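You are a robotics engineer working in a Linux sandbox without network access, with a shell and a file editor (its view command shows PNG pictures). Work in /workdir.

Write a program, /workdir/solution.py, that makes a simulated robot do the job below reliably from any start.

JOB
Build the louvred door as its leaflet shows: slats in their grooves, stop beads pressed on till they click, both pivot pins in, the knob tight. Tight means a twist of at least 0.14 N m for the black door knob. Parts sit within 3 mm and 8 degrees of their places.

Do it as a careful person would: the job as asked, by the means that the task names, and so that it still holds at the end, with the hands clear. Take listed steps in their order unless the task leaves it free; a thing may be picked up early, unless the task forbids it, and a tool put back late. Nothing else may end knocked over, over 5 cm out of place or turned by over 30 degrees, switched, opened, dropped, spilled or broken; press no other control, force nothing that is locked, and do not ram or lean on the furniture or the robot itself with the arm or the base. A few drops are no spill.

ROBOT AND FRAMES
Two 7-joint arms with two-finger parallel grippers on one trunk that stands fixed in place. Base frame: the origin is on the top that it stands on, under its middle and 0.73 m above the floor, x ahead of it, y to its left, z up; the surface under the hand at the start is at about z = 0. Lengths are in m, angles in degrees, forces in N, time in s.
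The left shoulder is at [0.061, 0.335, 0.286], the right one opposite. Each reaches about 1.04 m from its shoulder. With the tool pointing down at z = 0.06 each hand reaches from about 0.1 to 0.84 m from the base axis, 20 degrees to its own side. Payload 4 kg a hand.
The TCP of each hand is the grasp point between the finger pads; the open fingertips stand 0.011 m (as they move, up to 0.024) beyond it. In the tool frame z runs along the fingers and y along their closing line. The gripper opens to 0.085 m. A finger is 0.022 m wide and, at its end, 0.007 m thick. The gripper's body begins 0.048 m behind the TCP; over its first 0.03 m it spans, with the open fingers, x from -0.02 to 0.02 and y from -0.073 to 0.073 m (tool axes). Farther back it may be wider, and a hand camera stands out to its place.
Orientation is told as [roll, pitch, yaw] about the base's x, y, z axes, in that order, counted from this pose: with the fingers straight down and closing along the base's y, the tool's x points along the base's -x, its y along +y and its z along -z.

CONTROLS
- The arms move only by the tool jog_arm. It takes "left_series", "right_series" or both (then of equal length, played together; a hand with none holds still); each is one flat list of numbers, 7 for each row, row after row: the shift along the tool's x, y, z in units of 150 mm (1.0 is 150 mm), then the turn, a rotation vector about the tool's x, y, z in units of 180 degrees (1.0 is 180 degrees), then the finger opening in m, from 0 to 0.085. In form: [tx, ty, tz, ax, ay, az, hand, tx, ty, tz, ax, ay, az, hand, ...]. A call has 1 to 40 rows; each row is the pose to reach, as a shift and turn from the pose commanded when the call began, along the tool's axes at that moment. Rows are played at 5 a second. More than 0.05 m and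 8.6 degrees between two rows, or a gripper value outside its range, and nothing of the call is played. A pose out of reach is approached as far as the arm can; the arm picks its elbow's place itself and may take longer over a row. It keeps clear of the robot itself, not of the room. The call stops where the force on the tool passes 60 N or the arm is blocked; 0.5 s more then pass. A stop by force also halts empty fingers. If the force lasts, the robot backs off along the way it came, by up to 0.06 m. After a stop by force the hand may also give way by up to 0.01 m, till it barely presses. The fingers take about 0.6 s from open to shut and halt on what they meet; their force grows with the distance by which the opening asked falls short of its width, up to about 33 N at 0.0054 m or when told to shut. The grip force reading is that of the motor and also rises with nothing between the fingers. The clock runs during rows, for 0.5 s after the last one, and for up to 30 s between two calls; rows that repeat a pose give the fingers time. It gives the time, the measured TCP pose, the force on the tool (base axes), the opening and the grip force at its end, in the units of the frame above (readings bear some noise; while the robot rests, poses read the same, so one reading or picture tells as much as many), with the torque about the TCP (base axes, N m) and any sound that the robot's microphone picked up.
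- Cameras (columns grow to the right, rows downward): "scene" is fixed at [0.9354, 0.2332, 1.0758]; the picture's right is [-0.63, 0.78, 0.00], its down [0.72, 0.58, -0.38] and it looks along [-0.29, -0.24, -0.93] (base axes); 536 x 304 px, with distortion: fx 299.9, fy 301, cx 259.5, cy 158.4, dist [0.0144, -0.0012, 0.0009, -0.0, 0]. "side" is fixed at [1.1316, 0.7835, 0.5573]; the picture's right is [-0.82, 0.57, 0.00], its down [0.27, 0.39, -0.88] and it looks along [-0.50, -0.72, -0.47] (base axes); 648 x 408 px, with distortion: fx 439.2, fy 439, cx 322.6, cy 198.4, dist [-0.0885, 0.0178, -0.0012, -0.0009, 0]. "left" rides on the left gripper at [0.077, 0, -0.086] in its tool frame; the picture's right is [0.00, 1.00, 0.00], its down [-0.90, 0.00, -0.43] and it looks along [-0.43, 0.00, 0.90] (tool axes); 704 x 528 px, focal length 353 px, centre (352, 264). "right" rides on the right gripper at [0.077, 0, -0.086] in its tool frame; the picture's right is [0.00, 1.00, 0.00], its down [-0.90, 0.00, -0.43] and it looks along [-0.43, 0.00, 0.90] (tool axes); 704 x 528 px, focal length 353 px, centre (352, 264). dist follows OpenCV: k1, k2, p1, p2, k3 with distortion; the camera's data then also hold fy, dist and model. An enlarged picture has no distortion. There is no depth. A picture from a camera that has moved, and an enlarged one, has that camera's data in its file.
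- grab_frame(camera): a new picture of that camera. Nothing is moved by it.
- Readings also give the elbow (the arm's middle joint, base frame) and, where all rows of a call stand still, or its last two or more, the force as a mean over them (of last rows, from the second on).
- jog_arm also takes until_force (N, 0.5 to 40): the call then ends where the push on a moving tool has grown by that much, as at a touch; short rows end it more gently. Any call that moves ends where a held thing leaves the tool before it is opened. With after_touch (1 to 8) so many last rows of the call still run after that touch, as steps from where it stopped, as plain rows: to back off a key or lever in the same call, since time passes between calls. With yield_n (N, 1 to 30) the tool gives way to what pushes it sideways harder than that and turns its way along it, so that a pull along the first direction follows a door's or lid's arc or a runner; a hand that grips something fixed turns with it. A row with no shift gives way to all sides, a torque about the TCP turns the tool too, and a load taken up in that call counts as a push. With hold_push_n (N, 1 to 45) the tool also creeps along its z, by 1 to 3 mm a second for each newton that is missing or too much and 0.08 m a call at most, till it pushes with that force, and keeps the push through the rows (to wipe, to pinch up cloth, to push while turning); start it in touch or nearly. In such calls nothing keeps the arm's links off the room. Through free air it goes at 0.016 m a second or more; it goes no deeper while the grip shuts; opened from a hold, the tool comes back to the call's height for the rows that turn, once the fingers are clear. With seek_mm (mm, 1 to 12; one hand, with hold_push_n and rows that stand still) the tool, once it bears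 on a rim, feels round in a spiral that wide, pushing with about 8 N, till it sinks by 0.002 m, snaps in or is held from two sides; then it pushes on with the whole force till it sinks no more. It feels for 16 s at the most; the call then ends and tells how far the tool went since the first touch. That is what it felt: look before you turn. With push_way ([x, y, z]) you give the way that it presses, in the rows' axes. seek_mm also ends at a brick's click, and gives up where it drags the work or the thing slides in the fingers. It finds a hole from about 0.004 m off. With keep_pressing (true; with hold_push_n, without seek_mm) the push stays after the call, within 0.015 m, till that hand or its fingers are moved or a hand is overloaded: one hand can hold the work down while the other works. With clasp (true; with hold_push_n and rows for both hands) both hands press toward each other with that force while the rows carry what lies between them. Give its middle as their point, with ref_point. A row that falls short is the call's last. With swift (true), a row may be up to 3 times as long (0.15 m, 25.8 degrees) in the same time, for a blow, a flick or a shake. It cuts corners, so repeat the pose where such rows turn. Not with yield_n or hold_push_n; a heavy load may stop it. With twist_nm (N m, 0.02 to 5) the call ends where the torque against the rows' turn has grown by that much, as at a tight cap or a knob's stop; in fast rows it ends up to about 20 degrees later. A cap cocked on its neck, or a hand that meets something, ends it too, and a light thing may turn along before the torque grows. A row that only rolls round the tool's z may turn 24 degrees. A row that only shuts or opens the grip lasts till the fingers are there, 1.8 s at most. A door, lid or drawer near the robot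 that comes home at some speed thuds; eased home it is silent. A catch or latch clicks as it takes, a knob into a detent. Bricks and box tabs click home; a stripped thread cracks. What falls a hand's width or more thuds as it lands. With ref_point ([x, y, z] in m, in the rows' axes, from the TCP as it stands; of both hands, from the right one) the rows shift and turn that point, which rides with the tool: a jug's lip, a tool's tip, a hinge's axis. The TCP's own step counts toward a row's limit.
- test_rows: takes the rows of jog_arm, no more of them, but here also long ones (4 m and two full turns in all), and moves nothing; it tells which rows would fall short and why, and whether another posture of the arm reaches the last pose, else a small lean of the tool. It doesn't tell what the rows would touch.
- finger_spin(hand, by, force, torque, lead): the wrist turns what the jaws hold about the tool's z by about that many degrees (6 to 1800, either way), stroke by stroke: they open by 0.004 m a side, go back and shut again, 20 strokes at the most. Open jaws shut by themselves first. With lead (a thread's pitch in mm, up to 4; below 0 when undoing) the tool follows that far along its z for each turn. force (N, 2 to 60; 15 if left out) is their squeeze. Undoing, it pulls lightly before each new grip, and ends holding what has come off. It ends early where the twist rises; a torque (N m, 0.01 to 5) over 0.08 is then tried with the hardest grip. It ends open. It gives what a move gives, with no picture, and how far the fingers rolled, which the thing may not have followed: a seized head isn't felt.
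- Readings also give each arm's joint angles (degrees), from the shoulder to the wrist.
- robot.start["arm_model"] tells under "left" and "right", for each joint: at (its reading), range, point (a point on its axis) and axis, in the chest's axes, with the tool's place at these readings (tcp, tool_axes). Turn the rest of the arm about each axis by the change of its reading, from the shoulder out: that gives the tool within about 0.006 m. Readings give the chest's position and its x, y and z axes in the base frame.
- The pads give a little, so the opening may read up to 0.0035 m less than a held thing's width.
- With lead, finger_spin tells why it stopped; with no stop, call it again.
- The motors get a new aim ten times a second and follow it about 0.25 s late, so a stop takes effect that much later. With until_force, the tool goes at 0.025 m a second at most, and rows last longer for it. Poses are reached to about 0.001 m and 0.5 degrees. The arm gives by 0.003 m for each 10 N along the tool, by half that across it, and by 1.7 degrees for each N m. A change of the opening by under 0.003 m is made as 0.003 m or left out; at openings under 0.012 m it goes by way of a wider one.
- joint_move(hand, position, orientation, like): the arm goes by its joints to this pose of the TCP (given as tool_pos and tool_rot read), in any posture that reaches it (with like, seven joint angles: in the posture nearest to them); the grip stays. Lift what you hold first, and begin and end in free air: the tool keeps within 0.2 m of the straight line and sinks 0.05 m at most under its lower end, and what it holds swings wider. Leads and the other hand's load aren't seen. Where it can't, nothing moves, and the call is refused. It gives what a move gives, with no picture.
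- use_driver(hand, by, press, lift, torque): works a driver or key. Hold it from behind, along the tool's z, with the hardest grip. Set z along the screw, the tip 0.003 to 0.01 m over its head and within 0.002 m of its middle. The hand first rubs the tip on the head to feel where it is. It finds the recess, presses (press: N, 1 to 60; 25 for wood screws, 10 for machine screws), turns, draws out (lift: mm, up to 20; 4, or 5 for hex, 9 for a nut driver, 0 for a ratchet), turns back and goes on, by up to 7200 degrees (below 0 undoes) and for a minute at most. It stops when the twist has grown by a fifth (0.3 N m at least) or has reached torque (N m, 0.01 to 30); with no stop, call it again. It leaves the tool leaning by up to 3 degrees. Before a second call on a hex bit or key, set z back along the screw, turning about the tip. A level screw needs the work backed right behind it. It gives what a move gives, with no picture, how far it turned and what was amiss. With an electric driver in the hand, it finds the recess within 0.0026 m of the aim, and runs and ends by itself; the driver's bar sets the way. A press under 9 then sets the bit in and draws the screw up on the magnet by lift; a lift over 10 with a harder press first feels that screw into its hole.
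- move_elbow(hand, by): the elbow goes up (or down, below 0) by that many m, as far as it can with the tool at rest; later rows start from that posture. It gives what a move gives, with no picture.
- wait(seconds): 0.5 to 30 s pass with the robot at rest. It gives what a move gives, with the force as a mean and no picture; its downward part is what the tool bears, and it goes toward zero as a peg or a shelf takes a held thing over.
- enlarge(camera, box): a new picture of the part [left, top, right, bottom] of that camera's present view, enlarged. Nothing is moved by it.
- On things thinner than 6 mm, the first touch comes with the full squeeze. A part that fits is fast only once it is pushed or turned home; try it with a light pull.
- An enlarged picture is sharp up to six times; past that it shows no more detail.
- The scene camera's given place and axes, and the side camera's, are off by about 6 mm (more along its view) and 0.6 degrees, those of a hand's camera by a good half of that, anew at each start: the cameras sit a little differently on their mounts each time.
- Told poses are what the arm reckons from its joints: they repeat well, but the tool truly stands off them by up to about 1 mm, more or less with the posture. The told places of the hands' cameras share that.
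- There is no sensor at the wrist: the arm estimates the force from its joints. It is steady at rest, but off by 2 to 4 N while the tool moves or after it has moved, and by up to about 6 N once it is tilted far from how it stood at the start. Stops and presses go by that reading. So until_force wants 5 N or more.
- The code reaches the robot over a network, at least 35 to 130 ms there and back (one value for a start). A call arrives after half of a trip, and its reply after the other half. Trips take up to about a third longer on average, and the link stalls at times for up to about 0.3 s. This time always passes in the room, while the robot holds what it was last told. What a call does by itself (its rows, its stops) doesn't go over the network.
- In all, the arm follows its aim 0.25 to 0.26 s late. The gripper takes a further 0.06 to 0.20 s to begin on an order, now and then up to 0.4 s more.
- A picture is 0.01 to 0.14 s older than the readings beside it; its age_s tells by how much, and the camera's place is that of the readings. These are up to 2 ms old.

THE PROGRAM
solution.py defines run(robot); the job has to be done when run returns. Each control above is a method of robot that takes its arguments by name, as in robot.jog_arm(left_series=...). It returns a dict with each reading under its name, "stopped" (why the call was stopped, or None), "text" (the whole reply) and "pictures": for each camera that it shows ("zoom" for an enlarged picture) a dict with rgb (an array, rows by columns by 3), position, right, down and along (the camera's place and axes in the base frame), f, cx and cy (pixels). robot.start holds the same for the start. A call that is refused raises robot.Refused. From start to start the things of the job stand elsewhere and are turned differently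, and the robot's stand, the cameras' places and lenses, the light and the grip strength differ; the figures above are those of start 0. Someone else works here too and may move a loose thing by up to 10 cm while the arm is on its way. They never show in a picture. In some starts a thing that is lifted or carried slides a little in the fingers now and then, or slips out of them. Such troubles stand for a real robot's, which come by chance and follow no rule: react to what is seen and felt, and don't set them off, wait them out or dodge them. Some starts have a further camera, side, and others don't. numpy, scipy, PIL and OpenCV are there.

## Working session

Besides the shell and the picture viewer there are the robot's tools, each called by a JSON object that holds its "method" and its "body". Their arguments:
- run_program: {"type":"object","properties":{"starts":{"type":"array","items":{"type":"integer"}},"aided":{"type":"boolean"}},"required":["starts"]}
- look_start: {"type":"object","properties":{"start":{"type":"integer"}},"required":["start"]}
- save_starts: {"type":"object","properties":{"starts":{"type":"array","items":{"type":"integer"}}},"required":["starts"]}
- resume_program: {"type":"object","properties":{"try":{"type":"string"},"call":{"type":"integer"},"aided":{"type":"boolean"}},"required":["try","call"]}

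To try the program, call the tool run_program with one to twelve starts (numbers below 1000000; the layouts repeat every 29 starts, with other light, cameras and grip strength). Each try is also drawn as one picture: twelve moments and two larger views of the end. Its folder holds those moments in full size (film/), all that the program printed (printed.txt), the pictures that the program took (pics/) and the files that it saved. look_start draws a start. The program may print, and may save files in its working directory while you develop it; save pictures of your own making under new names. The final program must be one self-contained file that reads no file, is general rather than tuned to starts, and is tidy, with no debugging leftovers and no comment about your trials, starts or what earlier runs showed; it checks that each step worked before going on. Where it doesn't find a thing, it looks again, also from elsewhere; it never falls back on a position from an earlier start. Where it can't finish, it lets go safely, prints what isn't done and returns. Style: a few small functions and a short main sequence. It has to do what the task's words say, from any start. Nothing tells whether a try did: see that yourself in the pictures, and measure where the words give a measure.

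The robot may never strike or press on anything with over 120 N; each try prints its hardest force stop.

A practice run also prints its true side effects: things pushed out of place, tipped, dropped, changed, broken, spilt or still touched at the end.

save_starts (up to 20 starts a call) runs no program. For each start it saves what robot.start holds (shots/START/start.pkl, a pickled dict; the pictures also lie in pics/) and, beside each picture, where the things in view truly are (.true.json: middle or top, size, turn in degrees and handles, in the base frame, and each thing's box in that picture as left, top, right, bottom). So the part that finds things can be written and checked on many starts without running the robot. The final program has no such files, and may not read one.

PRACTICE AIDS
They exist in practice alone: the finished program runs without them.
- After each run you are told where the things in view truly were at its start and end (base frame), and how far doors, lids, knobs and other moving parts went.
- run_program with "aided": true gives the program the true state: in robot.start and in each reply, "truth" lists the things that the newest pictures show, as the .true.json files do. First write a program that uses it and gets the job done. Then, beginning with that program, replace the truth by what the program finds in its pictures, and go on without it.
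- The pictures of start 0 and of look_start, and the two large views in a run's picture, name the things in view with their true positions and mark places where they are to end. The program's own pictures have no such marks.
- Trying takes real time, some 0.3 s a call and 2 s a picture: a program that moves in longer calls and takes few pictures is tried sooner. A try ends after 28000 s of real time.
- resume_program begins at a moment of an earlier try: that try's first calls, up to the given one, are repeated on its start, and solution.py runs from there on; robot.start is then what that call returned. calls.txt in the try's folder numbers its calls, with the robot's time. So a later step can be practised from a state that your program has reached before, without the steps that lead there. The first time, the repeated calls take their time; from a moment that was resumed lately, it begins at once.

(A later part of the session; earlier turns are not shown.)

```bash
cd /workdir; cat dev/p2_parts.py
```

```text
# ---------------------------------------------------------------- the parts and their places

@dataclass(eq=False)
class Kind:
    """A kind of part. In its own axes the fingers usually come from +z and close along y."""
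    name: str
    shape: list
    colour: str
    tint: object
    patch: tuple    # its length and width, seen from above
    lies: list      # ways in which it may lie on the table
    turns: list     # turns that leave it looking the same
    grips: list     # (hand's pose, cost) for taking it up wherever it lies


AWKWARD = 20    # the cost from which a grip is a last resort


def grip_at(x, z, lean=0):
    return shift(x, 0, z) @ turn(Y, -lean) @ down(180)


def strip_grips(width, height):
    """Grips across a long strip: square to its faces if that can be, else at a slant."""
    grips = []
    for roll, x, lean in product(range(0, 180, 15), (0, -25, 25, -50, 50), (0, -12, 12, -24, 24)):
        top = (width * abs(np.sin(np.radians(roll))) + height * abs(np.cos(np.radians(roll)))) / 2
        square = roll % 90 == 0
        for rank, z in enumerate([top - 12, -top - 2, 1.2 - top][0 if square and top > 8 else 1:]):
            cost = AWKWARD * (not square) + abs(x) / 10 + abs(lean) / 4 + 2 * rank
            grips.append((turn(X, roll) @ grip_at(x, z + abs(lean) / 6, lean), cost))
    return grips


FLIPS = [np.eye(4), turn(X, 180), turn(Y, 180), turn(Z, 180)]
SLAT = Kind("slat", [np.vstack([box((-77, 77), (-3, 3), (-14.5, 14.5)), box((-77, 77), (-1.5, 1.5), (-16, 16))])],
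            "white", whiteness, (154, 32), [turn(X, roll) for roll in (50, 90, 130)], FLIPS, strip_grips(6, 32))
BEAD = Kind("stop bead", [box((-78, 78), (-12, 12), (-5.5, 5.5))],
            "green", greenness, (156, 24), [turn(X, roll) for roll in (0, 60, 120)], FLIPS,
            strip_grips(24, 11) + [(turn(X, roll) @ grip_at(x, 0.3), 14) for roll in (-10, 10) for x in (0, -30, 30)])
# The pin's x runs from the middle of its collar to the tip of its plug.
PIN = Kind("pivot pin", placed(turn(Y, 90), [lathe((5, 2), (5, 24.5), (3.8, 26)), lathe((9, -2), (9, 2)),
                                             lathe((5, -2), (5, -19), (4, -20))]),
           "white", greyness, (44, 17), [turn(Z, yaw) @ turn(Y, dip) for yaw in (0, 180) for dip in (-20, 12)],
           [turn(X, roll) for roll in range(0, 360, 15)],
           [(shift(x) @ turn(Z, yaw) @ grip_at(0, z, lean), yaw / 90 + abs(lean) / 4 + abs(x + 1.5) / 2 + z + 6)
            for x, z, yaw, lean in product((-1.5, -8, -14), (-6, -2.5), (0, 180), (0, -12, 12, -24, 24))])
# The knob's z runs from its stem to its crown.
KNOB = Kind("knob", [lathe((9, -2), (16, 2.5), (16, 12), (12, 16)), lathe((9, -16), (9, -2))],
            "black", darkness, (34, 32), FLIPS[:2] + [turn(Z, yaw) @ turn(Y, 70) for yaw in range(0, 360, 45)],
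            [turn(Z, yaw) for yaw in range(0, 360, 15)],
            [(grip_at(0, 7, lean) @ shift(z=10), abs(lean) / 6) for lean in range(-36, 73, 6)]
            + [(turn(X, 180) @ grip_at(0, 6 + lean / 8, lean), 10) for lean in range(0, 43, 6)])


@dataclass(eq=False)
class Spot:
    """A place for a part, in the door's axes, on the side of the hand with this sign."""
    kind: Kind
    sign: int
    pose: np.ndarray
    in_door: bool
    filled: bool


def lay_out_kit():
    kit = [Spot(KNOB, 0, shift(z=DOOR_TOP + 16), True, False)]
    for s in (1, -1):
        inward = turn(Z, -s * 90)
        pairs = [(SLAT, shift(-30, s * (256 + 30 * k), 28),
                  shift(0, s * BAY_Y + (k - 2.5) * 23.86, 43.3) @ turn(X, -38)) for k in range(6)]
        pairs += [(BEAD, shift(180, s * y, 24.5) @ inward, shift(x, s * BAY_Y, 65.5) @ inward)
                  for y, x in ((125, -83), (320, 83))]
        pairs += [(PIN, shift(106, s * 337, 29) @ inward, shift(90.5, s * 210, 43) @ inward)]
        for kind, rack, home in pairs:
            kit += [Spot(kind, s, rack, False, True), Spot(kind, s, home, True, False)]
    return kit


def spots(hand, kind):
    return [spot for spot in hand.kit if spot.kind is kind and spot.sign in (0, hand.sign)]


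def fitted_pieces(hand):
    return [piece for spot in hand.kit if spot.in_door and spot.filled
            for piece in placed(hand.door @ spot.pose, spot.kind.shape)]


def spot_of(hand, kind, part):
    """The free spot at which a part lies, if any, and its offset from there."""
    for spot, turned in product(spots(hand, kind), kind.turns):
        offset = as_six(inv(hand.door @ spot.pose) @ part @ turned)
        play = 5 if spot.in_door or kind is PIN else 14
        if not spot.filled and norm(offset[:2]) < play and abs(offset[2]) < 4.5 and norm(offset[3:]) < 14:
            return spot, offset
    return None, None


# ---------------------------------------------------------------- searching for a part

def look_around(hand, x, y):
    """Pictures of a place on the table from three sides."""
    views = []
    hand.lift()
    for yaw in (90, 180, 270):
        hand.go(OPEN, leaning(hand, hand.door @ shift(min(x, 200), y, 190) @ down(yaw), 0))
        views.append(hand.look())
        hand.raise_elbow()
    hand.lift()
    sight_door(hand, views, reaches=(30, 15, 6, 2))
    return views


def patches(view, door, kind):
    """Even patches of a part's colour and size, as poses on a level 30 mm above the table."""
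    xs, ys = np.arange(-170.0, 450), np.arange(-620.0, 620)
    rgb, seen = plan_view(view, door, 30, xs, ys)
    tint = kind.tint(rgb)
    tint -= cv2.morphologyEx(tint, cv2.MORPH_GRADIENT, np.ones((3, 3)))
    found = []
    for level in np.linspace(*np.percentile(tint[seen], (50, 99.99)), 32)[3:]:
        for contour in cv2.findContours(np.uint8((tint > level) & seen), cv2.RETR_LIST, cv2.CHAIN_APPROX_SIMPLE)[0]:
            (j, i), sides, angle = cv2.minAreaRect(contour)
            length, width = np.sort(sides)[::-1] / kind.patch
            solid = cv2.contourArea(contour) > (0.35 if kind is PIN else 0.55) * sides[0] * sides[1]
            if 0.55 < length < 1.6 and 0.3 < width < 1.5 and solid:
                pose = door @ shift(xs[0] + i, ys[0] + j, 30) @ turn(Z, 90 * (sides[0] > sides[1]) - angle)
                if all(norm(pose[:3, 3] - other[:3, 3]) > 6 for other in found):
                    found.append(pose)
    return found


def guesses(views, door, kind):
    """Poses in which a part could make one of the patches."""
    for view in views:
        for patch in patches(view, door, kind):
            ray = patch[:3, 3] - view.pose[:3, 3]
            for z, lie in product((18, 42, 66), kind.lies):
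                yield shift(*ray * (z - 30) / ray[2]) @ patch @ lie


def distances(hand, points, fixtures, parts):
    """How far each point is from the nearest of some fixtures and of the parts at some spots."""
    solids = [(np.eye(4), piece) for piece in fixtures] + [(spot.pose, np.vstack(spot.kind.shape)) for spot in parts]
    nearest = np.full(len(points), np.inf)
    for pose, piece in solids:
        local = apply(inv(hand.door @ pose), points)
        nearest = np.minimum(nearest, np.maximum(piece.min(0) - local, local - piece.max(0)).max(1))
    return nearest


def can_lie(hand, kind, part):
    """Whether a part could rest like this: not sunk into the table and, for the knob, not afloat."""
    points = apply(part, np.vstack(kind.shape))
    afloat = kind is KNOB and distances(hand, points, FIXTURES, [s for s in hand.kit if s.filled]).min() > 7
    return distances(hand, points, GROUND, []).min() > -6 and part[2, 3] < 110 and not afloat


def likeness(hand, views, kind, part):
    """From 0 to 1: how much of a fitted outline has the part's colour, unless a known thing is there."""
    low, high = kind.shape[0].min(0), kind.shape[0].max(0)
    inside, whole = (apply(part, low + (high - low) * box(*[np.linspace(rim, 1 - rim, 6)] * 3)) for rim in (0.15, 0.03))
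    colours = colours_at(views, inside)
    if len(colours) < len(inside) or not can_lie(hand, kind, part):
        return 0.0
    if kind is PIN:
        plug, spindle = (colours_at(views, apply(part, box(end * np.arange(8, 17), (-2, 0, 2), [0]))) for end in (1, -1))
        if min(len(plug), len(spindle)) == 0 or np.median(spindle[:, 0]) > 0.75 * np.median(plug[:, 0]):
            return 0.0
        colours = np.vstack([colours, np.maximum(spindle, 1) * 200 / np.maximum(spindle[:, 1:2], 1)])
    alike = [spot for spot in hand.kit if spot.filled and spot.kind.colour == kind.colour]
    gaps = [distances(hand, whole + z * Z, DOOR if kind.colour == "white" else [], alike) for z in (0, 12, 24)]
    if np.mean(np.min(gaps, 0) < 4) > 0.65:
        return 0.0
    return np.mean(colour_names(colours) == kind.colour) * max(0.0, 1 - 4 * np.mean(gaps[0] < -0.5))


def find_in(hand, views, kind, middle):
    """The likeliest pose of a stray part near the middle of the pictures, with a score from 0 to 1."""
    def refined(candidates, reaches, spacing):
        fits = [locate(views, kind.shape, pose, spread, reaches, kind.tint, spacing=spacing)
                for pose in candidates if norm(pose[:2, 3] - middle[:2]) < 220]
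        return sorted(((share * likeness(hand, views, kind, pose), pose) for pose, share in fits), key=lambda f: -f[0])

    spread = {KNOB: (8, 8, 8, 10, 10, 0.01), PIN: (8, 8, 8, 0.01, 15, 10)}.get(kind, (8, 8, 8, 20, 8, 5))
    best = refined([hand.door @ spot.pose for spot in spots(hand, kind) if not spot.filled], (16, 7, 4, 2), 4)[:1]
    if not best or best[0][0] < 0.8:
        rough = refined(guesses(views, hand.door, kind), (14, 7), 10)[:10]
        best += refined([pose for _, pose in rough], (7, 4, 2, 2), 4)
    return max(best, key=lambda result: result[0], default=(0, None))


def search(hand, kind, places):
    """Looks round each of the places, given on the left of the door's axes, until the part is found."""
    for x, y in places:
        views = look_around(hand, x, hand.sign * y)
        save(f'search_{hand.reply["time"]:.0f}', {str(i): v for i, v in enumerate(views)} | dict(door=hand.door, kind=kind.name, side=hand.side, middle=apply(hand.door, (x, hand.sign * y, 0)), filled=[s.filled for s in hand.kit]))
        score, part = find_in(hand, views, kind, apply(hand.door, (x, hand.sign * y, 0)))
        log('search', kind.name, x, y, None if part is None else as_six(inv(hand.door) @ part), score)
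        if score > (0.35 if kind is KNOB else 0.6):
            return part
    return None


# ---------------------------------------------------------------- taking a part up

def clearance(hand, pose, opening):
    """How far the fingers, the space between them and the camera stay from all that is in its place."""
    corners = np.array(gripper_shape(opening) + [box((-11, 11), (-opening / 3, opening / 3), (-38, 0)),
                                                 box((55, 100), (-25, 25), (-135, -105))])
    between = [w * corners[:, :, None] + (1 - w) * corners[:, None] for w in (0.17, 0.33, 0.5)]
    points = apply(pose, np.reshape(between, (-1, 3)))
    return distances(hand, points, FIXTURES, [spot for spot in hand.kit if spot.filled]).min()


def jaw_gap(kind, grip):
    return np.ptp(apply(inv(grip), np.vstack(kind.shape))[:, 1]) + 11


def choose_grip(hand, kind, part, grips, steepest=48):
    """The best of the grips that is within reach and has room, or None."""
    options = []
    for (grip, cost), turned in product(grips, kind.turns):
        pose = part @ turned @ grip
        tilt = np.degrees(np.arccos(np.clip(-pose[2, 2], -1, 1)))
        if tilt < steepest and pose[0, 0] > -0.7 and hand.reaches(shift(z=45) @ pose):
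            options.append((cost + tilt / 6 - 3 * pose[0, 0], turned @ grip))
    best, chosen = np.inf, None
    for cost, grip in sorted(options, key=lambda option: option[0]):
        if cost < best:
            room = clearance(hand, part @ grip, jaw_gap(kind, grip))
            if room > 0.3 and cost + 3 * max(0, 4 - room) < best:
                best, chosen = cost + 3 * max(0, 4 - room), grip
    return chosen


def pick(hand, kind, part, grip):
    """Looks at a part from close by and grips it. Returns the part's pose in the hand, centred by the jaws."""
    near = part @ grip @ shift(z=-42)
    hand.go(hand.risen(110), jaw_gap(kind, grip), at_height(near, max(110, near[2, 3])), near)

    def place(n):
        return shift(*part[:3, 3] + n[:3]) @ turn(Z, n[3]) @ shift(*-part[:3, 3]) @ part @ turn(X, n[4])

    view = hand.look()
    numbers, share = fit([view], kind.shape, place, (3, 3, 0.4, 1.5, 1), (12, 6, 2), kind.tint, spacing=4)
    log('pick', kind.name, numbers, share)
    save(f'pick_{hand.reply["time"]:.0f}', dict(view=view, part=part, found=place(numbers), kind=kind.name))
    if share < 0.45:
        raise Trouble(f"a {kind.name} is not where it was")
    part = place(numbers)
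    goal = part @ grip
    hand.go(goal @ shift(z=-18))
    hand.move(goal, None, step=6, until_force=12)
    if norm(hand.pose[:3, 3] - goal[:3, 3]) > 3.5:
        raise Trouble(f"the fingers met something beside a {kind.name}")
    hand.move(0)
    log('grip', hand.opening, as_six(inv(goal) @ hand.pose))
    if not hand.holds():
        raise Trouble(f"the fingers missed a {kind.name}")
    hand.rest = hand.pose
    held = min((inv(hand.pose) @ part @ turned for turned in kind.turns), key=lambda held: held[1, 1] + held[2, 2])
    return shift(y=-held[1, 3]) @ held


def see_held(hand, kind, held, spread):
    """How a part sits in the fingers now, with the picture that shows it."""
    view = hand.look()
    found, share = locate([view], kind.shape, hand.pose @ held, spread, (24, 12, 6, 2), kind.tint, spacing=4)
    log('held', kind.name, as_six(inv(hand.pose @ held) @ found), share, hand.opening)
    save(f'held_{hand.reply["time"]:.0f}', dict(view=view, pose=hand.pose, held=held, door=hand.door, kind=kind.name))
    if not hand.holds() or share < 0.5 or norm((inv(hand.pose @ held) @ found)[:3, 3]) > 7:
        raise Trouble(f"a {kind.name} slid in the fingers")
    return inv(hand.pose) @ found, view


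def put_down(hand):
    hand.go(hand.risen(120), at_height(hand.rest, 120), shift(z=25) @ hand.rest)
    hand.move(shift(z=-2) @ hand.rest, step=4, until_force=8)
    hand.move(hand.opening + 12, None, None)


def take_over(hand, pose):
    """The other hand takes what this one holds, at a pose in which its fingers lie level."""
    helper = hand.other
    helper.go(pose @ shift(z=-45), pose, step=25)
    helper.move(0)
    log('taken', helper.opening, helper.force)
    if not helper.holds():
        raise Trouble("a part was lost between the hands")
    helper.rest = helper.door @ shift(0, helper.sign * BAY_Y, DOOR_TOP) @ down(180)
    hand.move(hand.opening + 24, None, None)
    hand.go(hand.pose @ shift(z=-70), step=25)


def meeting(hand):
    """Where the hands meet: x points at the other hand. Also gives that hand's attitude there."""
    return shift(hand.door[0, 3] - 60, 0, 220) @ turn(Z, -hand.sign * 90), turn(Y, 90) @ down(0)


def regrip(hand, kind, held, grip):
    """Changes the grip on a strip while the other hand holds it by one end."""
    part, level = meeting(hand)
    end = shift(58) @ level
    rolls = [part, part @ turn(X, -hand.sign * 90)]

    def ease(choice):
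        offer = choice[0] @ choice[1] @ inv(held)
        return hand.sign * (offer[1, 3] / 200 - offer[1, 2] / 2) - offer[2, 2]

    rolled, flip = max(product(rolls, FLIPS), key=ease)
    hand.other.move(50)
    hand.other.swing(rolled @ end @ shift(z=-130))
    hand.swing(rolled @ flip @ inv(held))
    take_over(hand, rolled @ end)
    hand.other.go(part @ end)
    hand.move(OPEN)
    views = []
    for pose in (leaning(hand, shift(*part[:3, 3] + 60 * Z) @ down(180), 0), part @ grip @ shift(z=-55)):
        hand.swing(pose)
        views.append(hand.look())
    found, share = locate(views, kind.shape, part, (4, 3, 3, 2, 3, 2), (24, 12, 6, 2), kind.tint, spacing=5)
    log('regrip', as_six(inv(part) @ found), share)
    save(f'regrip_{hand.reply["time"]:.0f}', {str(i): v for i, v in enumerate(views)} | dict(part=part, found=found, kind=kind.name))
    held = pick(hand, kind, found, grip)
    hand.other.move(40, None, None)
    hand.other.go(hand.other.pose @ shift(z=-130))
    park(hand.other)
    hand.lift()
    return held


def take_stray(hand, kind, part, loose_grip, grip):
    """Takes up a part that lies astray and brings it into the grip that its step needs."""
    held = pick(hand, kind, part, loose_grip)
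    if kind is not PIN:
        hand.rest = hand.door @ shift(-held[0, 3], hand.sign * BAY_Y, DOOR_TOP) @ down(180)
    hand.lift()
    across, along = abs(held[1, 1]), abs(held[1, 2])
    if kind is PIN or kind is BEAD and across > 0.9 or norm(as_six(held @ grip)) < 4:
        return held
    if max(across, along) < 0.99:
        raise Trouble(f"a {kind.name} has to be laid flat first")
    return regrip(hand, kind, held, grip)


def fetch(hand, kind, grip, stray):
    """Takes up the stray part if there is room for the fingers, else the next one from the rack."""
    racks = [spot for spot in spots(hand, kind) if not spot.in_door]
    dearest = AWKWARD if any(spot.filled for spot in racks) else np.inf
    grips = [(grip, -15)] + [option for option in kind.grips if option[1] < dearest]
    loose_grip = None if stray is None else choose_grip(hand, kind, stray, grips)
    if loose_grip is not None:
        held = take_stray(hand, kind, stray, loose_grip, grip)
        empty = next(spot for spot in racks if not spot.filled)
        hand.rest = hand.door @ empty.pose @ inv(held)
        return held
    for spot in racks:
        if spot.filled:
            spot.filled, part = False, hand.door @ spot.pose
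            return pick(hand, kind, part, inv(part) @ leaning(hand, part @ grip, 55))
    raise Trouble(f"a {kind.name} is lost or cannot be gripped")
```

```bash
cd /workdir; cat dev/p3_steps.py
```

```text
# ---------------------------------------------------------------- slats

def slat_grip(hand, home):
    """The hand in the slat's axes: clear of the stud, both ends in view, leaning as far as reach needs."""
    for lean in range(21, 45, 3):
        grip = grip_at(-7 - lean / 2, 6 + lean / 8, lean)
        if hand.reaches(shift(z=22) @ hand.door @ home @ shift(z=46) @ grip):
            return grip
    raise Trouble("a groove is out of reach")


def slat_ends(view, slat):
    """How much farther out than expected the near and the far end of the slat's top edge are seen."""
    xs, offsets = np.arange(-6, 8, 0.25), []
    for end in (-1, 1):
        pixels = view.project(apply(slat, box(end * (77 + xs), (-0.8, 0, 0.8), [16]))).reshape(-1, 3, 2)
        rgb = view.colours(pixels).mean(1)
        steps = np.abs(rgb[4:] - rgb[:-4]).mean(1)
        first = np.argmax(np.r_[steps[:-4] > 6, True])
        offsets.append(xs[2 + first + steps[first:first + 4].argmax()])
    log('ends', np.array(offsets))
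    return np.array(offsets)


def place_slat(hand, spot, stray):
    """The slat goes in with its near end a little ahead, then slides home by its own weight."""
    home = spot.pose
    grip = slat_grip(hand, home)
    held = fetch(hand, SLAT, grip, stray)
    ready = hand.door @ home @ shift(1, 0, 46) @ turn(Y, -3) @ inv(held)
    hand.go(hand.risen(108), shift(z=22) @ ready, ready)
    view = hand.look()
    save(f'ready_{hand.reply["time"]:.0f}', dict(view=view, pose=hand.pose, held=held, door=hand.door))
    if not hand.holds() or np.abs(slat_ends(view, hand.pose @ held)).max() > 2:
        raise Trouble("a slat slid in the fingers")
    door = sight_door(hand, [view], placed(hand.pose @ held, SLAT.shape))
    beside_rail = home[1, 3] - hand.sign * BAY_Y > 50
    last = 27.6 + 4 * beside_rail - min(apply(inv(held), [(-11, 0, 0), (11, 0, 0)])[:, 2])
    way = [door @ home @ shift(dx, 0, lift) @ turn(Y, -tilt) @ inv(held)
           for dx, lift, tilt in ((1, 37.5, 3), (-2, 36.5, 3), (-2, 31.5, 1.5), (0, last, 0))]
    hand.move(way[0], None, way[1], None, way[2], way[3], None, step=3, until_force=25)
    log('in', as_six(inv(way[3]) @ hand.pose), hand.force)
    if hand.reply["stopped"] or np.abs(slat_ends(hand.look(), hand.pose @ held)).min() > 2:
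        hand.go(ready)
        raise Trouble("a slat caught on its grooves")
    hand.move(11, None, None)
    hand.go(door @ home @ shift(z=50) @ grip)


def check_slat(hand, spot):
    home = hand.door @ spot.pose
    pose = home @ turn(X, 22) @ shift(z=70) @ slat_grip(hand, spot.pose)
    hand.go(pose)
    home = home @ turn(X, -1.4)
    view = hand.look()
    found, share = locate([view], SLAT.shape, home, (0.7, 0.5, 3, 0.3, 2, 0.1), (8, 4, 2), whiteness,
                          spacing=4, hidden_by=fitted_pieces(hand))
    offset = as_six(inv(home) @ found)
    log('home', offset, share)
    save(f'out_{hand.reply["time"]:.0f}', dict(view=view, home=home))
    if share < 0.5 or offset[2] > 5 or abs(offset[4]) > 3:
        raise Trouble("a slat is not home")


# ---------------------------------------------------------------- stop beads

def place_bead(hand, spot, stray):
    """Sets the bead on its two pegs and presses it down."""
    grip = grip_at(0, -3.5)
    home = hand.door @ spot.pose
    above = leaning(hand, home @ shift(z=25) @ grip, 15)
    hand.go(hand.risen(110), 50, shift(z=15) @ above, above)
    found, share = locate([hand.look()], PEGS, home, (2, 2, 0.4, 0.02, 0.02, 0.3), (8, 4, 2), woodiness, spacing=2)
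    log('pegs', as_six(inv(home) @ found), share)
    home = found if share > 0.4 else home
    held = fetch(hand, BEAD, grip, stray)
    hand.go(hand.risen(92), home @ shift(z=28) @ inv(held), home @ shift(z=18) @ inv(held))
    held, _ = see_held(hand, BEAD, held, (3, 2, 3, 6, 4, 0.5))
    hand.go(home @ shift(z=11) @ inv(held), step=3)
    hand.heard = ""
    hand.press(-Z, 7, 8)
    log('light', as_six(inv(home) @ hand.pose @ held), hand.force, hand.heard)
    if (inv(home) @ hand.pose @ held)[2, 3] > 4.5:
        hand.press(-Z, 25, 3, seek_mm=3)
    elif "snap" not in hand.heard:
        hand.press(-Z, 28)
    log('pressed', as_six(inv(home) @ hand.pose @ held), hand.force, hand.heard)
    hand.move(38, None)
    hand.go(shift(z=30) @ hand.pose)


def check_bead(hand, spot):
    """Presses the bead with the fingertips if it has not clicked, and sees that it lies flat."""
    home = hand.door @ spot.pose
    top = leaning(hand, home @ grip_at(0, 5.5), 25)
    clicked, hand.heard = "snap" in hand.heard, ""
    for pressed in (False, True):
        hand.go(50, shift(z=25) @ top)
        found, share = locate([hand.look()], BEAD.shape, home, (1.5, 1.5, 3, 3, 3, 0.5), (12, 6, 2), greenness, spacing=5)
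        offset = as_six(inv(home) @ found)
        log('lies', offset, share, clicked, hand.heard)
        if share < 0.6 or norm(offset[:2]) > 4:
            break
        if (clicked or pressed) and offset[2] < 3.5 and abs(offset[4]) < 1.2:
            return
        if not pressed:
            hand.go(0, None, None, shift(z=12) @ top)
            hand.press(-Z, 45, 15)
            hand.go(shift(z=25) @ top)
    raise Trouble("a stop bead is not home")


# ---------------------------------------------------------------- pivot pins

def place_pin(hand, spot, stray):
    """Starts the pin in its hole; the fingers leave no room to push it all the way."""
    held = fetch(hand, PIN, grip_at(-1.5, -6), stray)
    ready = hand.door @ spot.pose @ shift(-40) @ inv(held)
    hand.go(hand.risen(50), at_height(ready, max(hand.pose[2, 3], ready[2, 3])), ready)
    seen, view = see_held(hand, PIN, held, (1.5, 0.3, 1.5, 0.01, 8, 1))
    home = sight_door(hand, [view]) @ spot.pose
    if abs(apply(inv(held) @ seen, 26 * X)[2]) > 4:
        hand.rest, held = hand.rest @ held @ inv(seen), seen
    hand.go(home @ shift(-28) @ inv(held), step=6)
    hand.move(home @ shift(-10) @ inv(held), None, step=2, until_force=8)
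    log('in', as_six(inv(home) @ hand.pose @ held), hand.force)
    if (inv(home) @ hand.pose @ held)[0, 3] < -14:
        hand.press(home[:3, 0], 7, 3, seek_mm=4)
        log('sought', as_six(inv(home) @ hand.pose @ held), hand.force)
    if (inv(home) @ hand.pose @ held)[0, 3] < -16:
        hand.go(ready)
        raise Trouble("a pivot pin met the rim of its hole")
    hand.move(30, None)
    hand.go(shift(z=25) @ hand.pose)


def pin_gap(hand, spot):
    """How far the pin's collar stands off the door."""
    hand.go(hand.risen(70), 60, leaning(hand, hand.door @ spot.pose @ grip_at(-85, 30), 0))
    view = hand.look()
    home = sight_door(hand, [view]) @ spot.pose
    fits = [locate([view], PIN.shape[1:], home @ shift(-gap), (3, 0.5, 0.5, 0.01, 0.5, 0.5), (6, 3, 2), whiteness, spacing=3)
            for gap in (0, 5, 10, 15)]
    found, share = max(fits, key=lambda result: result[1])
    log('pin', as_six(inv(home) @ found), share)
    save(f'pin_{hand.reply["time"]:.0f}', dict(view=view, home=home, found=found))
    if share < 0.28:
        raise Trouble("a pivot pin is not in its hole")
    return -(inv(home) @ found)[0, 3]


def press_pins(hands):
    """Pushes the two pins home against each other, since the jig slides under a push from one side."""
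    homes = {hand: next(spot for spot in spots(hand, PIN) if spot.in_door) for hand in hands}
    for beyond in (4, 7, 8.5, None):
        gaps = {hand: pin_gap(hand, spot) for hand, spot in homes.items()}
        if max(gaps.values()) < 1.5:
            return
        if beyond is None:
            raise Trouble("a pivot pin is not home")
        series = {}
        for hand, spot in homes.items():
            home = hand.door @ spot.pose
            spindle = leaning(hand, home @ grip_at(-15.5 - gaps[hand], -6), 25)
            hand.raise_elbow()
            hand.go(26, shift(z=30) @ spindle, shift(z=12) @ spindle)
            hand.go(spindle, 0, None, step=6, until_force=12)
            push = hand.pose[:3, :3].T @ home[:3, 0] * (gaps[hand] + 2.5 + beyond) / 150
            series[hand.side + "_series"] = [n for k in range(1, 17) for n in (*push * min(k / 14, 1), 0, 0, 0, 0)]
        gripped = [hand.pose for hand in hands]
        reply = hands[0].robot.jog_arm(**series)
        for hand in hands:
            hand.read(reply)
        log('pushed', [as_six(inv(hand.door @ spot.pose) @ hand.pose)[:3] for hand, spot in homes.items()], [hand.force for hand in hands], [hand.opening for hand in hands], hands[0].heard, reply['stopped'])
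        for hand in hands:
            hand.move(26, None)
        for hand, pose in zip(hands, gripped):
            hand.go(pose, shift(z=35) @ pose)


# ---------------------------------------------------------------- knob

def find_knob(hands, last_seen):
    """Looks where the knob was last seen, then over the whole jig."""
    x, y, _ = (inv(hands[0].door) @ last_seen)[:3, 3]
    near, far = hands if y > 0 else hands[::-1]
    rounds = [(near, [(x, abs(y))]), (far, [(170, 80)])] + [(hand, WHERE_TO_LOOK[KNOB]) for hand in (near, far)]
    for hand, places in rounds:
        knob = search(hand, KNOB, places)
        park(hand)
        if knob is not None:
            upright = min(KNOB.lies[:2], key=lambda lie: norm(lie[:3, 2] - knob[:3, 2]))
            last_seen[:] = shift(*knob[:3, 3]) @ upright if norm(upright[:3, 2] - knob[:3, 2]) < 0.3 else knob
            return last_seen.copy()
    raise Trouble("the knob is not to be seen")


def pick_knob(hands, knob):
    for hand in sorted(hands, key=lambda hand: norm(knob[:3, 3] - hand.shoulder)):
        grip = choose_grip(hand, KNOB, knob, KNOB.grips)
        if grip is not None:
            held = pick(hand, KNOB, knob, grip)
            hand.lift()
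            return hand, held
    raise Trouble("the knob cannot be gripped")


def clear_knob_away(hands, last_seen):
    """Moves the knob to an emptied rack if it stands where the fingers need room for a bead or a pin."""
    knob = find_knob(hands, last_seen)
    x, y, _ = (inv(hands[0].door) @ knob)[:3, 3]
    if min(np.hypot(x - a, abs(y) - b) for a, b in ((180, 125), (180, 320), (95, 235), (100, 280), (105, 335))) < 62:
        hand, held = pick_knob(hands, knob)
        goal = apply(hand.door, (-30, hand.sign * 330, BOARD_TOP + 16))
        hand.rest = shift(*goal - knob[:3, 3]) @ hand.rest
        put_down(hand)
        last_seen[:3, 3] = goal
        park(hand)


def turn_knob_over(hand, held):
    """Passes the knob, held by its stem, to the other hand. Returns its pose in that hand."""
    middle, level = meeting(hand)
    knob = middle @ turn(Y, 90)
    taken = grip_at(0, -1) @ turn(Z, 180)
    hand.other.move(54)
    hand.other.swing(knob @ taken @ shift(z=-130))
    offer = max((knob @ turned @ inv(held) for turned in KNOB.turns), key=lambda pose: pose[0, 0])
    hand.go(shift(0, hand.sign * 100) @ shift(*middle[:3, 3]) @ down(180))
    hand.swing(offer)
    take_over(hand, knob @ taken)
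    park(hand)
    hand.other.lift()
    return inv(taken)


def start_knob(hands, last_seen):
    """Sets the knob on the stud."""
    hand, held = pick_knob(hands, find_knob(hands, last_seen))
    if held[2, 2] > 0:
        hand, held = hand.other, turn_knob_over(hand, held)
    home = hand.door @ spots(hand, KNOB)[0].pose
    grip = choose_grip(hand, KNOB, home @ shift(z=3), [(inv(held), 0)], steepest=80)
    if grip is None:
        raise Trouble("the stud is out of reach")
    home = home @ grip @ held
    hand.rest = shift(*apply(hand.door, (-30, hand.sign * 330, BOARD_TOP + 16)) - home[:3, 3]) @ home @ inv(held)
    hand.go(at_height(home @ inv(held), 130), home @ shift(z=24) @ inv(held))
    seen, view = see_held(hand, KNOB, held, (2, 1, 2, 3, 3, 0.01))
    home = sight_door(hand, [view], placed(hand.pose @ seen, KNOB.shape)) @ inv(hand.door) @ home
    held = held @ shift(*(inv(held) @ seen)[:3, 3])
    hand.go(home @ shift(z=16) @ inv(held), step=4)
    hand.press(-Z, 6, 8)
    log('on', as_six(inv(home) @ hand.pose @ held), hand.force)
    if (inv(home) @ hand.pose @ held)[2, 3] > 7:
        hand.press(-Z, 8, 3, seek_mm=4)
        log('on', as_six(inv(home) @ hand.pose @ held), hand.force)
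    if (inv(home) @ hand.pose @ held)[2, 3] > 7:
        raise Trouble("the knob does not go on the stud")
    hand.move(46, None, None)
    hand.go(hand.pose @ shift(z=-40))
    return hand


def sight_knob(hand):
    """The pose of the knob on its stud, by a picture from above."""
    home = hand.door @ spots(hand, KNOB)[0].pose
    hand.go(46, shift(*home[:3, 3]) @ grip_at(0, 35))
    view = hand.look()
    knob, share = locate([view], KNOB.shape, home @ shift(z=2), (1, 1, 2, 1, 1, 0.01), (10, 5, 2), darkness, spacing=3)
    log('knob', as_six(inv(home) @ knob), share)
    save(f'stud_{hand.reply["time"]:.0f}', dict(view=view, home=home, found=knob))
    if share < 0.6:
        raise Trouble("the knob is not on the stud")
    return sight_door(hand, [view], placed(knob, KNOB.shape)) @ spots(hand, KNOB)[0].pose


def fit_knob(hands, last_seen):
    hand = start_knob(hands, last_seen)
    home = sight_knob(hand)
    hand.go(shift(*home[:3, 3]) @ grip_at(0, 0), step=15)
    for _ in range(6):
        hand.read(hand.robot.finger_spin(hand=hand.side, by=720, force=20, torque=KNOB_TORQUE, lead=1.0))
        log([l for l in hand.reply['text'].splitlines() if not l.startswith(('left_', 'right_', 'chest'))], as_six(inv(home) @ hand.pose)[:3])
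        if hand.reply["stopped"]:
            break
    tight = "twist" in (hand.reply["stopped"] or "")
    hand.go(46, None, shift(z=35) @ hand.pose)
    sight_knob(hand)
    if not tight:
        raise Trouble("the knob does not get tight")
    spots(hand, KNOB)[0].filled = True
```

```bash
cd /workdir; cat dev/p4_main.py; cat dev/ed.py dev/build.sh dev/final.py
```

```text
# ---------------------------------------------------------------- the job

KNOB_TORQUE = 0.22
WHERE_TO_LOOK = {SLAT: [(0, 230), (0, 100), (0, 380), (160, 230)],
                 BEAD: [(130, 180), (0, 100), (170, 330), (0, 330), (170, 0)],
                 PIN: [(100, 300), (180, 380), (-20, 330), (160, 130)],
                 KNOB: [(170, 300), (170, 80), (0, 130), (0, 360)]}


def stand_clear(hands):
    """Puts down what the hands hold and takes them out of the way."""
    for hand in sorted(hands, key=Hand.holds):
        try:
            if hand.holds() and hand.other.holds():
                hand.move(hand.opening + 20, None, None, hand.pose @ shift(z=-60))
            elif hand.holds():
                hand.lift()
                put_down(hand)
            park(hand)
        except Trouble:
            hand.move(min(hand.opening + 12, OPEN), None, None, hand.risen(160))


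def insist(hands, step, *args, tries=6):
    for left_over in reversed(range(tries)):
        try:
            log('==', step.__name__, [getattr(a, 'side', getattr(a, 'name', '')) for a in args], max(h.reply['time'] for h in hands))
            return step(*args)
        except Trouble as trouble:
            if not left_over:
                raise
            print(f"{trouble}; trying again")
            stand_clear(hands)


def fit_next(hand, kind, place, check):
    """Fits one more part of a kind on this hand's side, after finding any that went astray."""
    hand.raise_elbow()
    own = spots(hand, kind)
    goal, stray = next(spot for spot in own if spot.in_door and not spot.filled), None
    if sum(spot.filled for spot in own) < len(own) / 2:
        stray = search(hand, kind, WHERE_TO_LOOK[kind])
    spot, offset = (None, None) if stray is None else spot_of(hand, kind, stray)
    if spot is None:
        place(hand, goal, stray)
    elif spot.in_door:
        goal = spot
    else:
        spot.pose, spot.filled = spot.pose @ shift(*offset[:2]) @ turn(Z, offset[5]), True
        place(hand, goal, None)
    check(hand, goal)
    goal.filled = True


def fit_all(hands, kind, place, check):
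    for hand in hands:
        for _ in range(len(spots(hand, kind)) // 2):
            insist(hands, fit_next, hand, kind, place, check)
        park(hand)


def build(robot, hands):
    door = find_door(robot, hands)
    for hand in hands:
        calibrate(hand, door)
        park(hand)
    keep(hands, 'calibrated')
    fit_all(hands, SLAT, place_slat, check_slat)
    keep(hands, 'slats')
    knob = hands[0].door @ shift(170, 80)
    insist(hands, clear_knob_away, hands, knob)
    fit_all(hands, BEAD, place_bead, check_bead)
    keep(hands, 'beads')
    fit_all(hands, PIN, place_pin, pin_gap)
    insist(hands, press_pins, hands, tries=2)
    stand_clear(hands)
    keep(hands, 'pins')
    insist(hands, fit_knob, hands, knob)


def run(robot):
    kit = lay_out_kit()
    left, right = hands = Hand(robot, "left", kit), Hand(robot, "right", kit)
    left.other, right.other = right, left
    try:
        build(robot, hands)
        print("The door is built.")
    except (Trouble, robot.Refused) as trouble:
        missing = [spot.kind.name for spot in kit if spot.in_door and not spot.filled]
        print(f"Not finished: {trouble}. Not fitted:", {name: missing.count(name) for name in missing})
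    if left.door is not None and right.door is not None:
        stand_clear(hands)
import glob
def sub(old,new,count=1):
    hits=[f for f in sorted(glob.glob('/workdir/dev/p[1-9]_*.py')) if old in open(f).read()]
    assert len(hits)==1 and (count!=1 or open(hits[0]).read().count(old)==1), (old[:60],hits)
    s=open(hits[0]).read(); open(hits[0],'w').write(s.replace(old,new))
def block(start,end,new):
    hits=[f for f in sorted(glob.glob('/workdir/dev/p[1-9]_*.py')) if start in open(f).read()]
    assert len(hits)==1,(start,hits)
    s=open(hits[0]).read(); a=s.index(start); b=s.index(end,a+1) if end else len(s)
    open(hits[0],'w').write(s[:a]+new+s[b:])
#!/bin/bash
cd /workdir; cat dev/p[1-9]_*.py dev/hook.py $@ > solution.py; python -c "import ast;ast.parse(open('solution.py').read());exec(open('solution.py').read())" && date
import glob,re,ast
src=''.join(open(f).read() for f in sorted(glob.glob('/workdir/dev/p[1-9]_*.py')))
lines=[l for l in src.splitlines() if not re.match(r'\s*(log|save|keep)\(',l) and '# DEV' not in l]
out='\n'.join(lines).rstrip()+'\n'
ast.parse(out); exec(out,{})
open('/workdir/solution.py','w').write(out); print(len(lines),'lines; longest',max(map(len,lines)))
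```

```bash
cd /workdir; cat dev/t20.py; echo ------; cat dev/t21.py; echo -----; cat dev/dv.py dev/hook.py; echo ----; cat dev/drop.py dev/rl.sh
```

```text
exec(open('/workdir/dev/dv.py').read())
key=lambda f:int(f.split('_')[-1][:-4])
def test(view,home):
    fits = [locate([view], PIN.shape[1:], home @ shift(-gap), (3, 0.5, 0.5, 0.01, 0.5, 0.5), (6, 3, 2), greyness, spacing=3) for gap in (0, 5, 10, 15)]
    found, share = max(fits, key=lambda result: result[1])
    c=colours_at([view],apply(found,box((-1,0,1),(-7.5,-6.5,6.5,7.5),[0]))); s=colours_at([view],apply(found,box(range(-16,-6,2),(-2,0,2),[0])))
    return f"{-(inv(home)@found)[0,3]:.1f}/{share:.2f}/{np.median(greyness(c)):.0f}/{np.median(greyness(s)):.0f}/{np.median(s[:,0])/np.median(c[:,0]):.2f}"
for r in sorted(glob.glob('/workdir/runs/026_*'))+['/workdir/runs/023_start4','/workdir/runs/022_start54','/workdir/runs/023_start0']:
    print(r[-7:],*[test(d['view'],d['home']) for f in sorted(glob.glob(r+'/pin_*'),key=key) for d in [rd(f)]])
------
exec(open('/workdir/dev/dv.py').read())
key=lambda f:int(f.split('_')[-1][:-4])
f=sorted(glob.glob('/workdir/runs/026_start69/search_*'),key=key)[-1]
d=rd(f); h=FakeHand(d); p=d['door']@nudge([201.75,64.3,25.17,-40.06,58.64,49.2]); print(p[:3,2])
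ims=[]
for i in range(3):
    u=d[str(i)].project(p[:3,3]); ims.append(draw(d[str(i)],[(KNOB.shape,p)],crop=(max(0,u[0]-70),max(0,u[1]-65),u[0]+70,u[1]+65),s=3))
sheet(ims,3)
for (grip,cost),t in product(KNOB.grips,KNOB.turns):
    pose=p@t@grip; tilt=np.degrees(np.arccos(-pose[2,2]))
    if tilt<40: print(round(tilt),round(pose[0,0],2),h.reaches(shift(z=45)@pose),round(clearance(h,pose,jaw_gap(KNOB,t@grip)),1),end=' | ')
-----
import sys,glob,pickle,json,time; sys.path.insert(0,'/workdir/dev')
import builtins
src=''.join(open(f).read() for f in sorted(glob.glob('/workdir/dev/p[0-9]_*.py')))
exec(src)
np.set_printoptions(precision=2,suppress=True,linewidth=200)
def log(*a): print(*[round(float(v), 2) if isinstance(v, (float, np.floating)) else v for v in a])
def save(*a): pass
def rd(f):
    d=pickle.load(open(f,'rb'))
    for k,v in d.items():
        if isinstance(v,dict) and 'rgb' in v:
            w=View.__new__(View); w.__dict__.update(v); w.rgb=w.rgb.astype(np.float32); d[k]=w
    return d
def pic(f):
    d=json.load(open(f[:-4]+'.json')); d['rgb']=cv2.imread(f)[:,:,::-1].copy(); return d
def draw(view,items,crop=None,s=2,spacing=6,blockers=False):
    im=cv2.resize(np.clip(view.rgb,0,255).astype(np.uint8)[:,:,::-1].copy(),None,fx=s,fy=s,interpolation=cv2.INTER_CUBIC)
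    for (shape,pose,*hid),col in zip(items,[(0,0,255),(0,255,0),(255,0,0),(0,255,255)]*9):
        p,n=outline(view,shape,pose,spacing,*hid)
        for u in view.project(apply(pose,p)): cv2.circle(im,tuple(int(round(v)) for v in (u+.5)*s-.5),1,col,-1)
    if blockers:
        for b in view.blockers:
            q=view.project(b); q=q[np.isfinite(q[:,0])]; cv2.polylines(im,[((q[hull(q)[0]]+.5)*s).astype(np.int32)],True,(255,255,0))
    if crop: im=im[int(crop[1]*s):int(crop[3]*s),int(crop[0]*s):int(crop[2]*s)]
    return im
def sheet(ims,cols,out='/workdir/m.png'):
    h=max(i.shape[0] for i in ims); w=max(i.shape[1] for i in ims)
    ims=[np.pad(i,((0,h-i.shape[0]),(0,w-i.shape[1]),(0,0))) for i in ims]
    while len(ims)%cols: ims.append(np.zeros_like(ims[0]))
    cv2.imwrite(out,np.vstack([np.hstack(ims[i:i+cols]) for i in range(0,len(ims),cols)]))
class FakeHand:
    def __init__(s,d):
        s.door=d['door']; s.side=d['side']; s.sign=1 if s.side=='left' else -1; s.kit=lay_out_kit()
        for sp,f in zip(s.kit,d['filled']): sp.filled=f
        s.shoulder=np.array([61,335*s.sign,286.]); s.other=s
    reaches=Hand.reaches
KINDS={k.name:k for k in (SLAT,BEAD,PIN,KNOB)}


import pickle, time as _time
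np.set_printoptions(precision=2, suppress=True, linewidth=200)
def log(*a): print(*[round(float(v), 2) if isinstance(v, (float, np.floating)) else v for v in a])
def save(name, d):
    d = dict(d)
    for k, v in d.items():
        if isinstance(v, View):
            d[k] = dict(v.__dict__); d[k]['rgb'] = v.rgb.astype(np.float16)
    pickle.dump(d, open(name + '.pkl', 'wb'))
_move = Hand.move
def _logged(self, *way, **kw):
    r = _move(self, *way, **kw)
    extra = [l for l in r['text'].split('\n') if not l.startswith(('left_', 'right_', 'time', 'chest', 'hardest press', 'left joints', 'right joints', 'stops so far', 'heard: snap'))]
    if extra or r['stopped']: print('   !', self.side, r['time'], extra, self.force, r[self.side + '_joint angles'])
    return r
Hand.move = _logged
def keep(hands, name='state'):
    print('KEEP', name, max(h.reply['time'] for h in hands))
    pickle.dump([(h.lens, h.door, h.grip, [s.filled for s in h.kit], h.gain) for h in hands], open(name + '.pkl', 'wb'))
def restore(robot, path):
    st = pickle.load(open(path, 'rb')); s0 = pickle.load(open('/workdir/shots/0/start.pkl', 'rb'))
    robot.start.setdefault('arm_model', s0['arm_model'])
    robot.start['pictures'] = {**s0['pictures'], **robot.start.get('pictures', {})}
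    kit = lay_out_kit()
    hands = [Hand(robot, 'left', kit), Hand(robot, 'right', kit)]
    hands[0].other, hands[1].other = hands[1], hands[0]
    for h, s in zip(hands, st): h.lens, h.door, h.grip = s[:3]; h.gain = s[4]
    for spot, f in zip(kit, st[0][3]): spot.filled = f
    return hands
_run = run
def run(robot):
    import sys, io
    out, sys.stdout = sys.stdout, open('log.txt', 'w', buffering=1)
    try: _run(robot)
    finally:
        sys.stdout = out
        print(''.join(l for l in open('log.txt') if l.startswith(('The door', 'Not fin', 'GAVE'))))
----


# dev only: drop parts on purpose
_pick, _dropped, _rng = pick, {}, None
DROP = {'slat': 0.5, 'stop bead': 1.0, 'pivot pin': 1.0, 'knob': 0.6}
_fresh = [True]
def pick(hand, kind, part, grip):
    global _rng
    if _rng is None: _rng = np.random.default_rng(int(abs(hand.lens[0, 3]) * 1e4))
    held = _pick(hand, kind, part, grip)
    if _fresh[0] and not hand.other.holds():
        _fresh[0] = False
        if _rng.random() < DROP[kind.name]:
            up, side = _rng.uniform(40, 75), _rng.uniform(0, 1) ** 2 * 15
            to = hand.door[:3, 3] - hand.pose[:3, 3]; to[2] = 0
            hand.move(shift(z=up) @ hand.pose, shift(*Z * up + side * to / norm(to)) @ hand.pose, hand.opening + 7, None, None)
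            hand.move(0)
            print('DROPPED', kind.name, round(up), round(side))
            raise Trouble('dropped')
    return held
_insist = insist
def insist(hands, step, *args, tries=6):
    _fresh[0] = True
    try:
        _insist(hands, step, *args, tries=min(tries, 4))
    except Trouble as t:
        print('GAVE UP', t); stand_clear(hands)
        if step is fit_next:
            next(s for s in spots(args[0], args[1]) if s.in_door and not s.filled).filled = True
#!/bin/bash
# recovery log
dev/pl.sh $1 ${2:-120} | grep -v '^swing\|^pick slat\|^ends\|^door\|^in \|^home\|^park\|^elbow\|^pegs\|^light\|^pressed\|^dropped\|^==\|^KEEP\|mount\|^\[.time\|^knob' | sed -e 's/^grip \([0-9.]*\).*/g\1/; s/; trying again//; s/  */ /g; s/^search //; s/pivot //; s/stop bead/bead/' | awk '/^g[0-9]/{printf "%s ",$0;next}{print}'
```

```bash
cd /workdir; grep -n -i "knob\|stud\|^on \|twist" runs/026_start61/log.txt | cut -c1-260 | tail -40; cat runs/026_start61/printed.txt | tail -20
```

```text
116:== clear_knob_away ['', ''] 292.8
122:search knob 170.0 80.0 [134.61  15.72  26.42  -2.65   2.16 -21.81] 0.85
210:== fit_knob ['', ''] 554.9
216:search knob 134.61 15.72 [134.44  15.53  26.98  -2.54   0.85 -12.09] 0.82
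219:pick knob [-0.01  0.88 -0.24 -0.14 -0.43] 0.72
222:held knob [-1.12  0.07 -1.19  0.35  0.66  0.  ] 0.77 31.5
224:on [ 0.65  0.09  8.62 -0.02  0.11 -0.12] [-2.4  1.5  4.9]
226:on [-0.22 -0.03  3.32  0.18 -0.49 -0.2 ] [ 1.   1.8 -1.1]
227:knob [-1.1  -0.77  3.53 -0.08  0.54  0.  ] 0.61
231:['time: 808.4', 'fingers rolled: 693.0', 'strokes: 7', 'stopped: the twist at the wrist rose to the torque asked for'] [-0.78 -0.09 -4.82]
232:knob [-0.45 -0.81 -2.1  -0.1   0.46  0.  ] 0.58
233:the knob is not on the stud; trying again
238:== fit_knob ['', ''] 820.1
244:search knob 134.44 15.53 [ 0.59 -0.82 74.9  -1.05  2.64  0.03] 0.81
247:pick knob [-0.5   0.13 -1.12 -0.16 -0.01] 0.69
250:held knob [ 0.03  0.22  0.43  0.37 -0.17 -0.  ] 0.98 31.2
252:on [ 0.38  0.67  3.54 -0.01 -0.4   0.16] [-3.6 -0.8 -1.6]
253:knob [-0.39  0.64  2.29 -0.05 -1.73  0.  ] 0.63
255:['time: 900.0', 'fingers rolled: 2.0', 'strokes: 2', 'stopped: the twist at the wrist rose to the torque asked for'] [-0.35  0.29  0.54]
256:knob [-2.98  1.01  3.35 -1.78 -0.27  0.  ] 0.62
The door is built.
```

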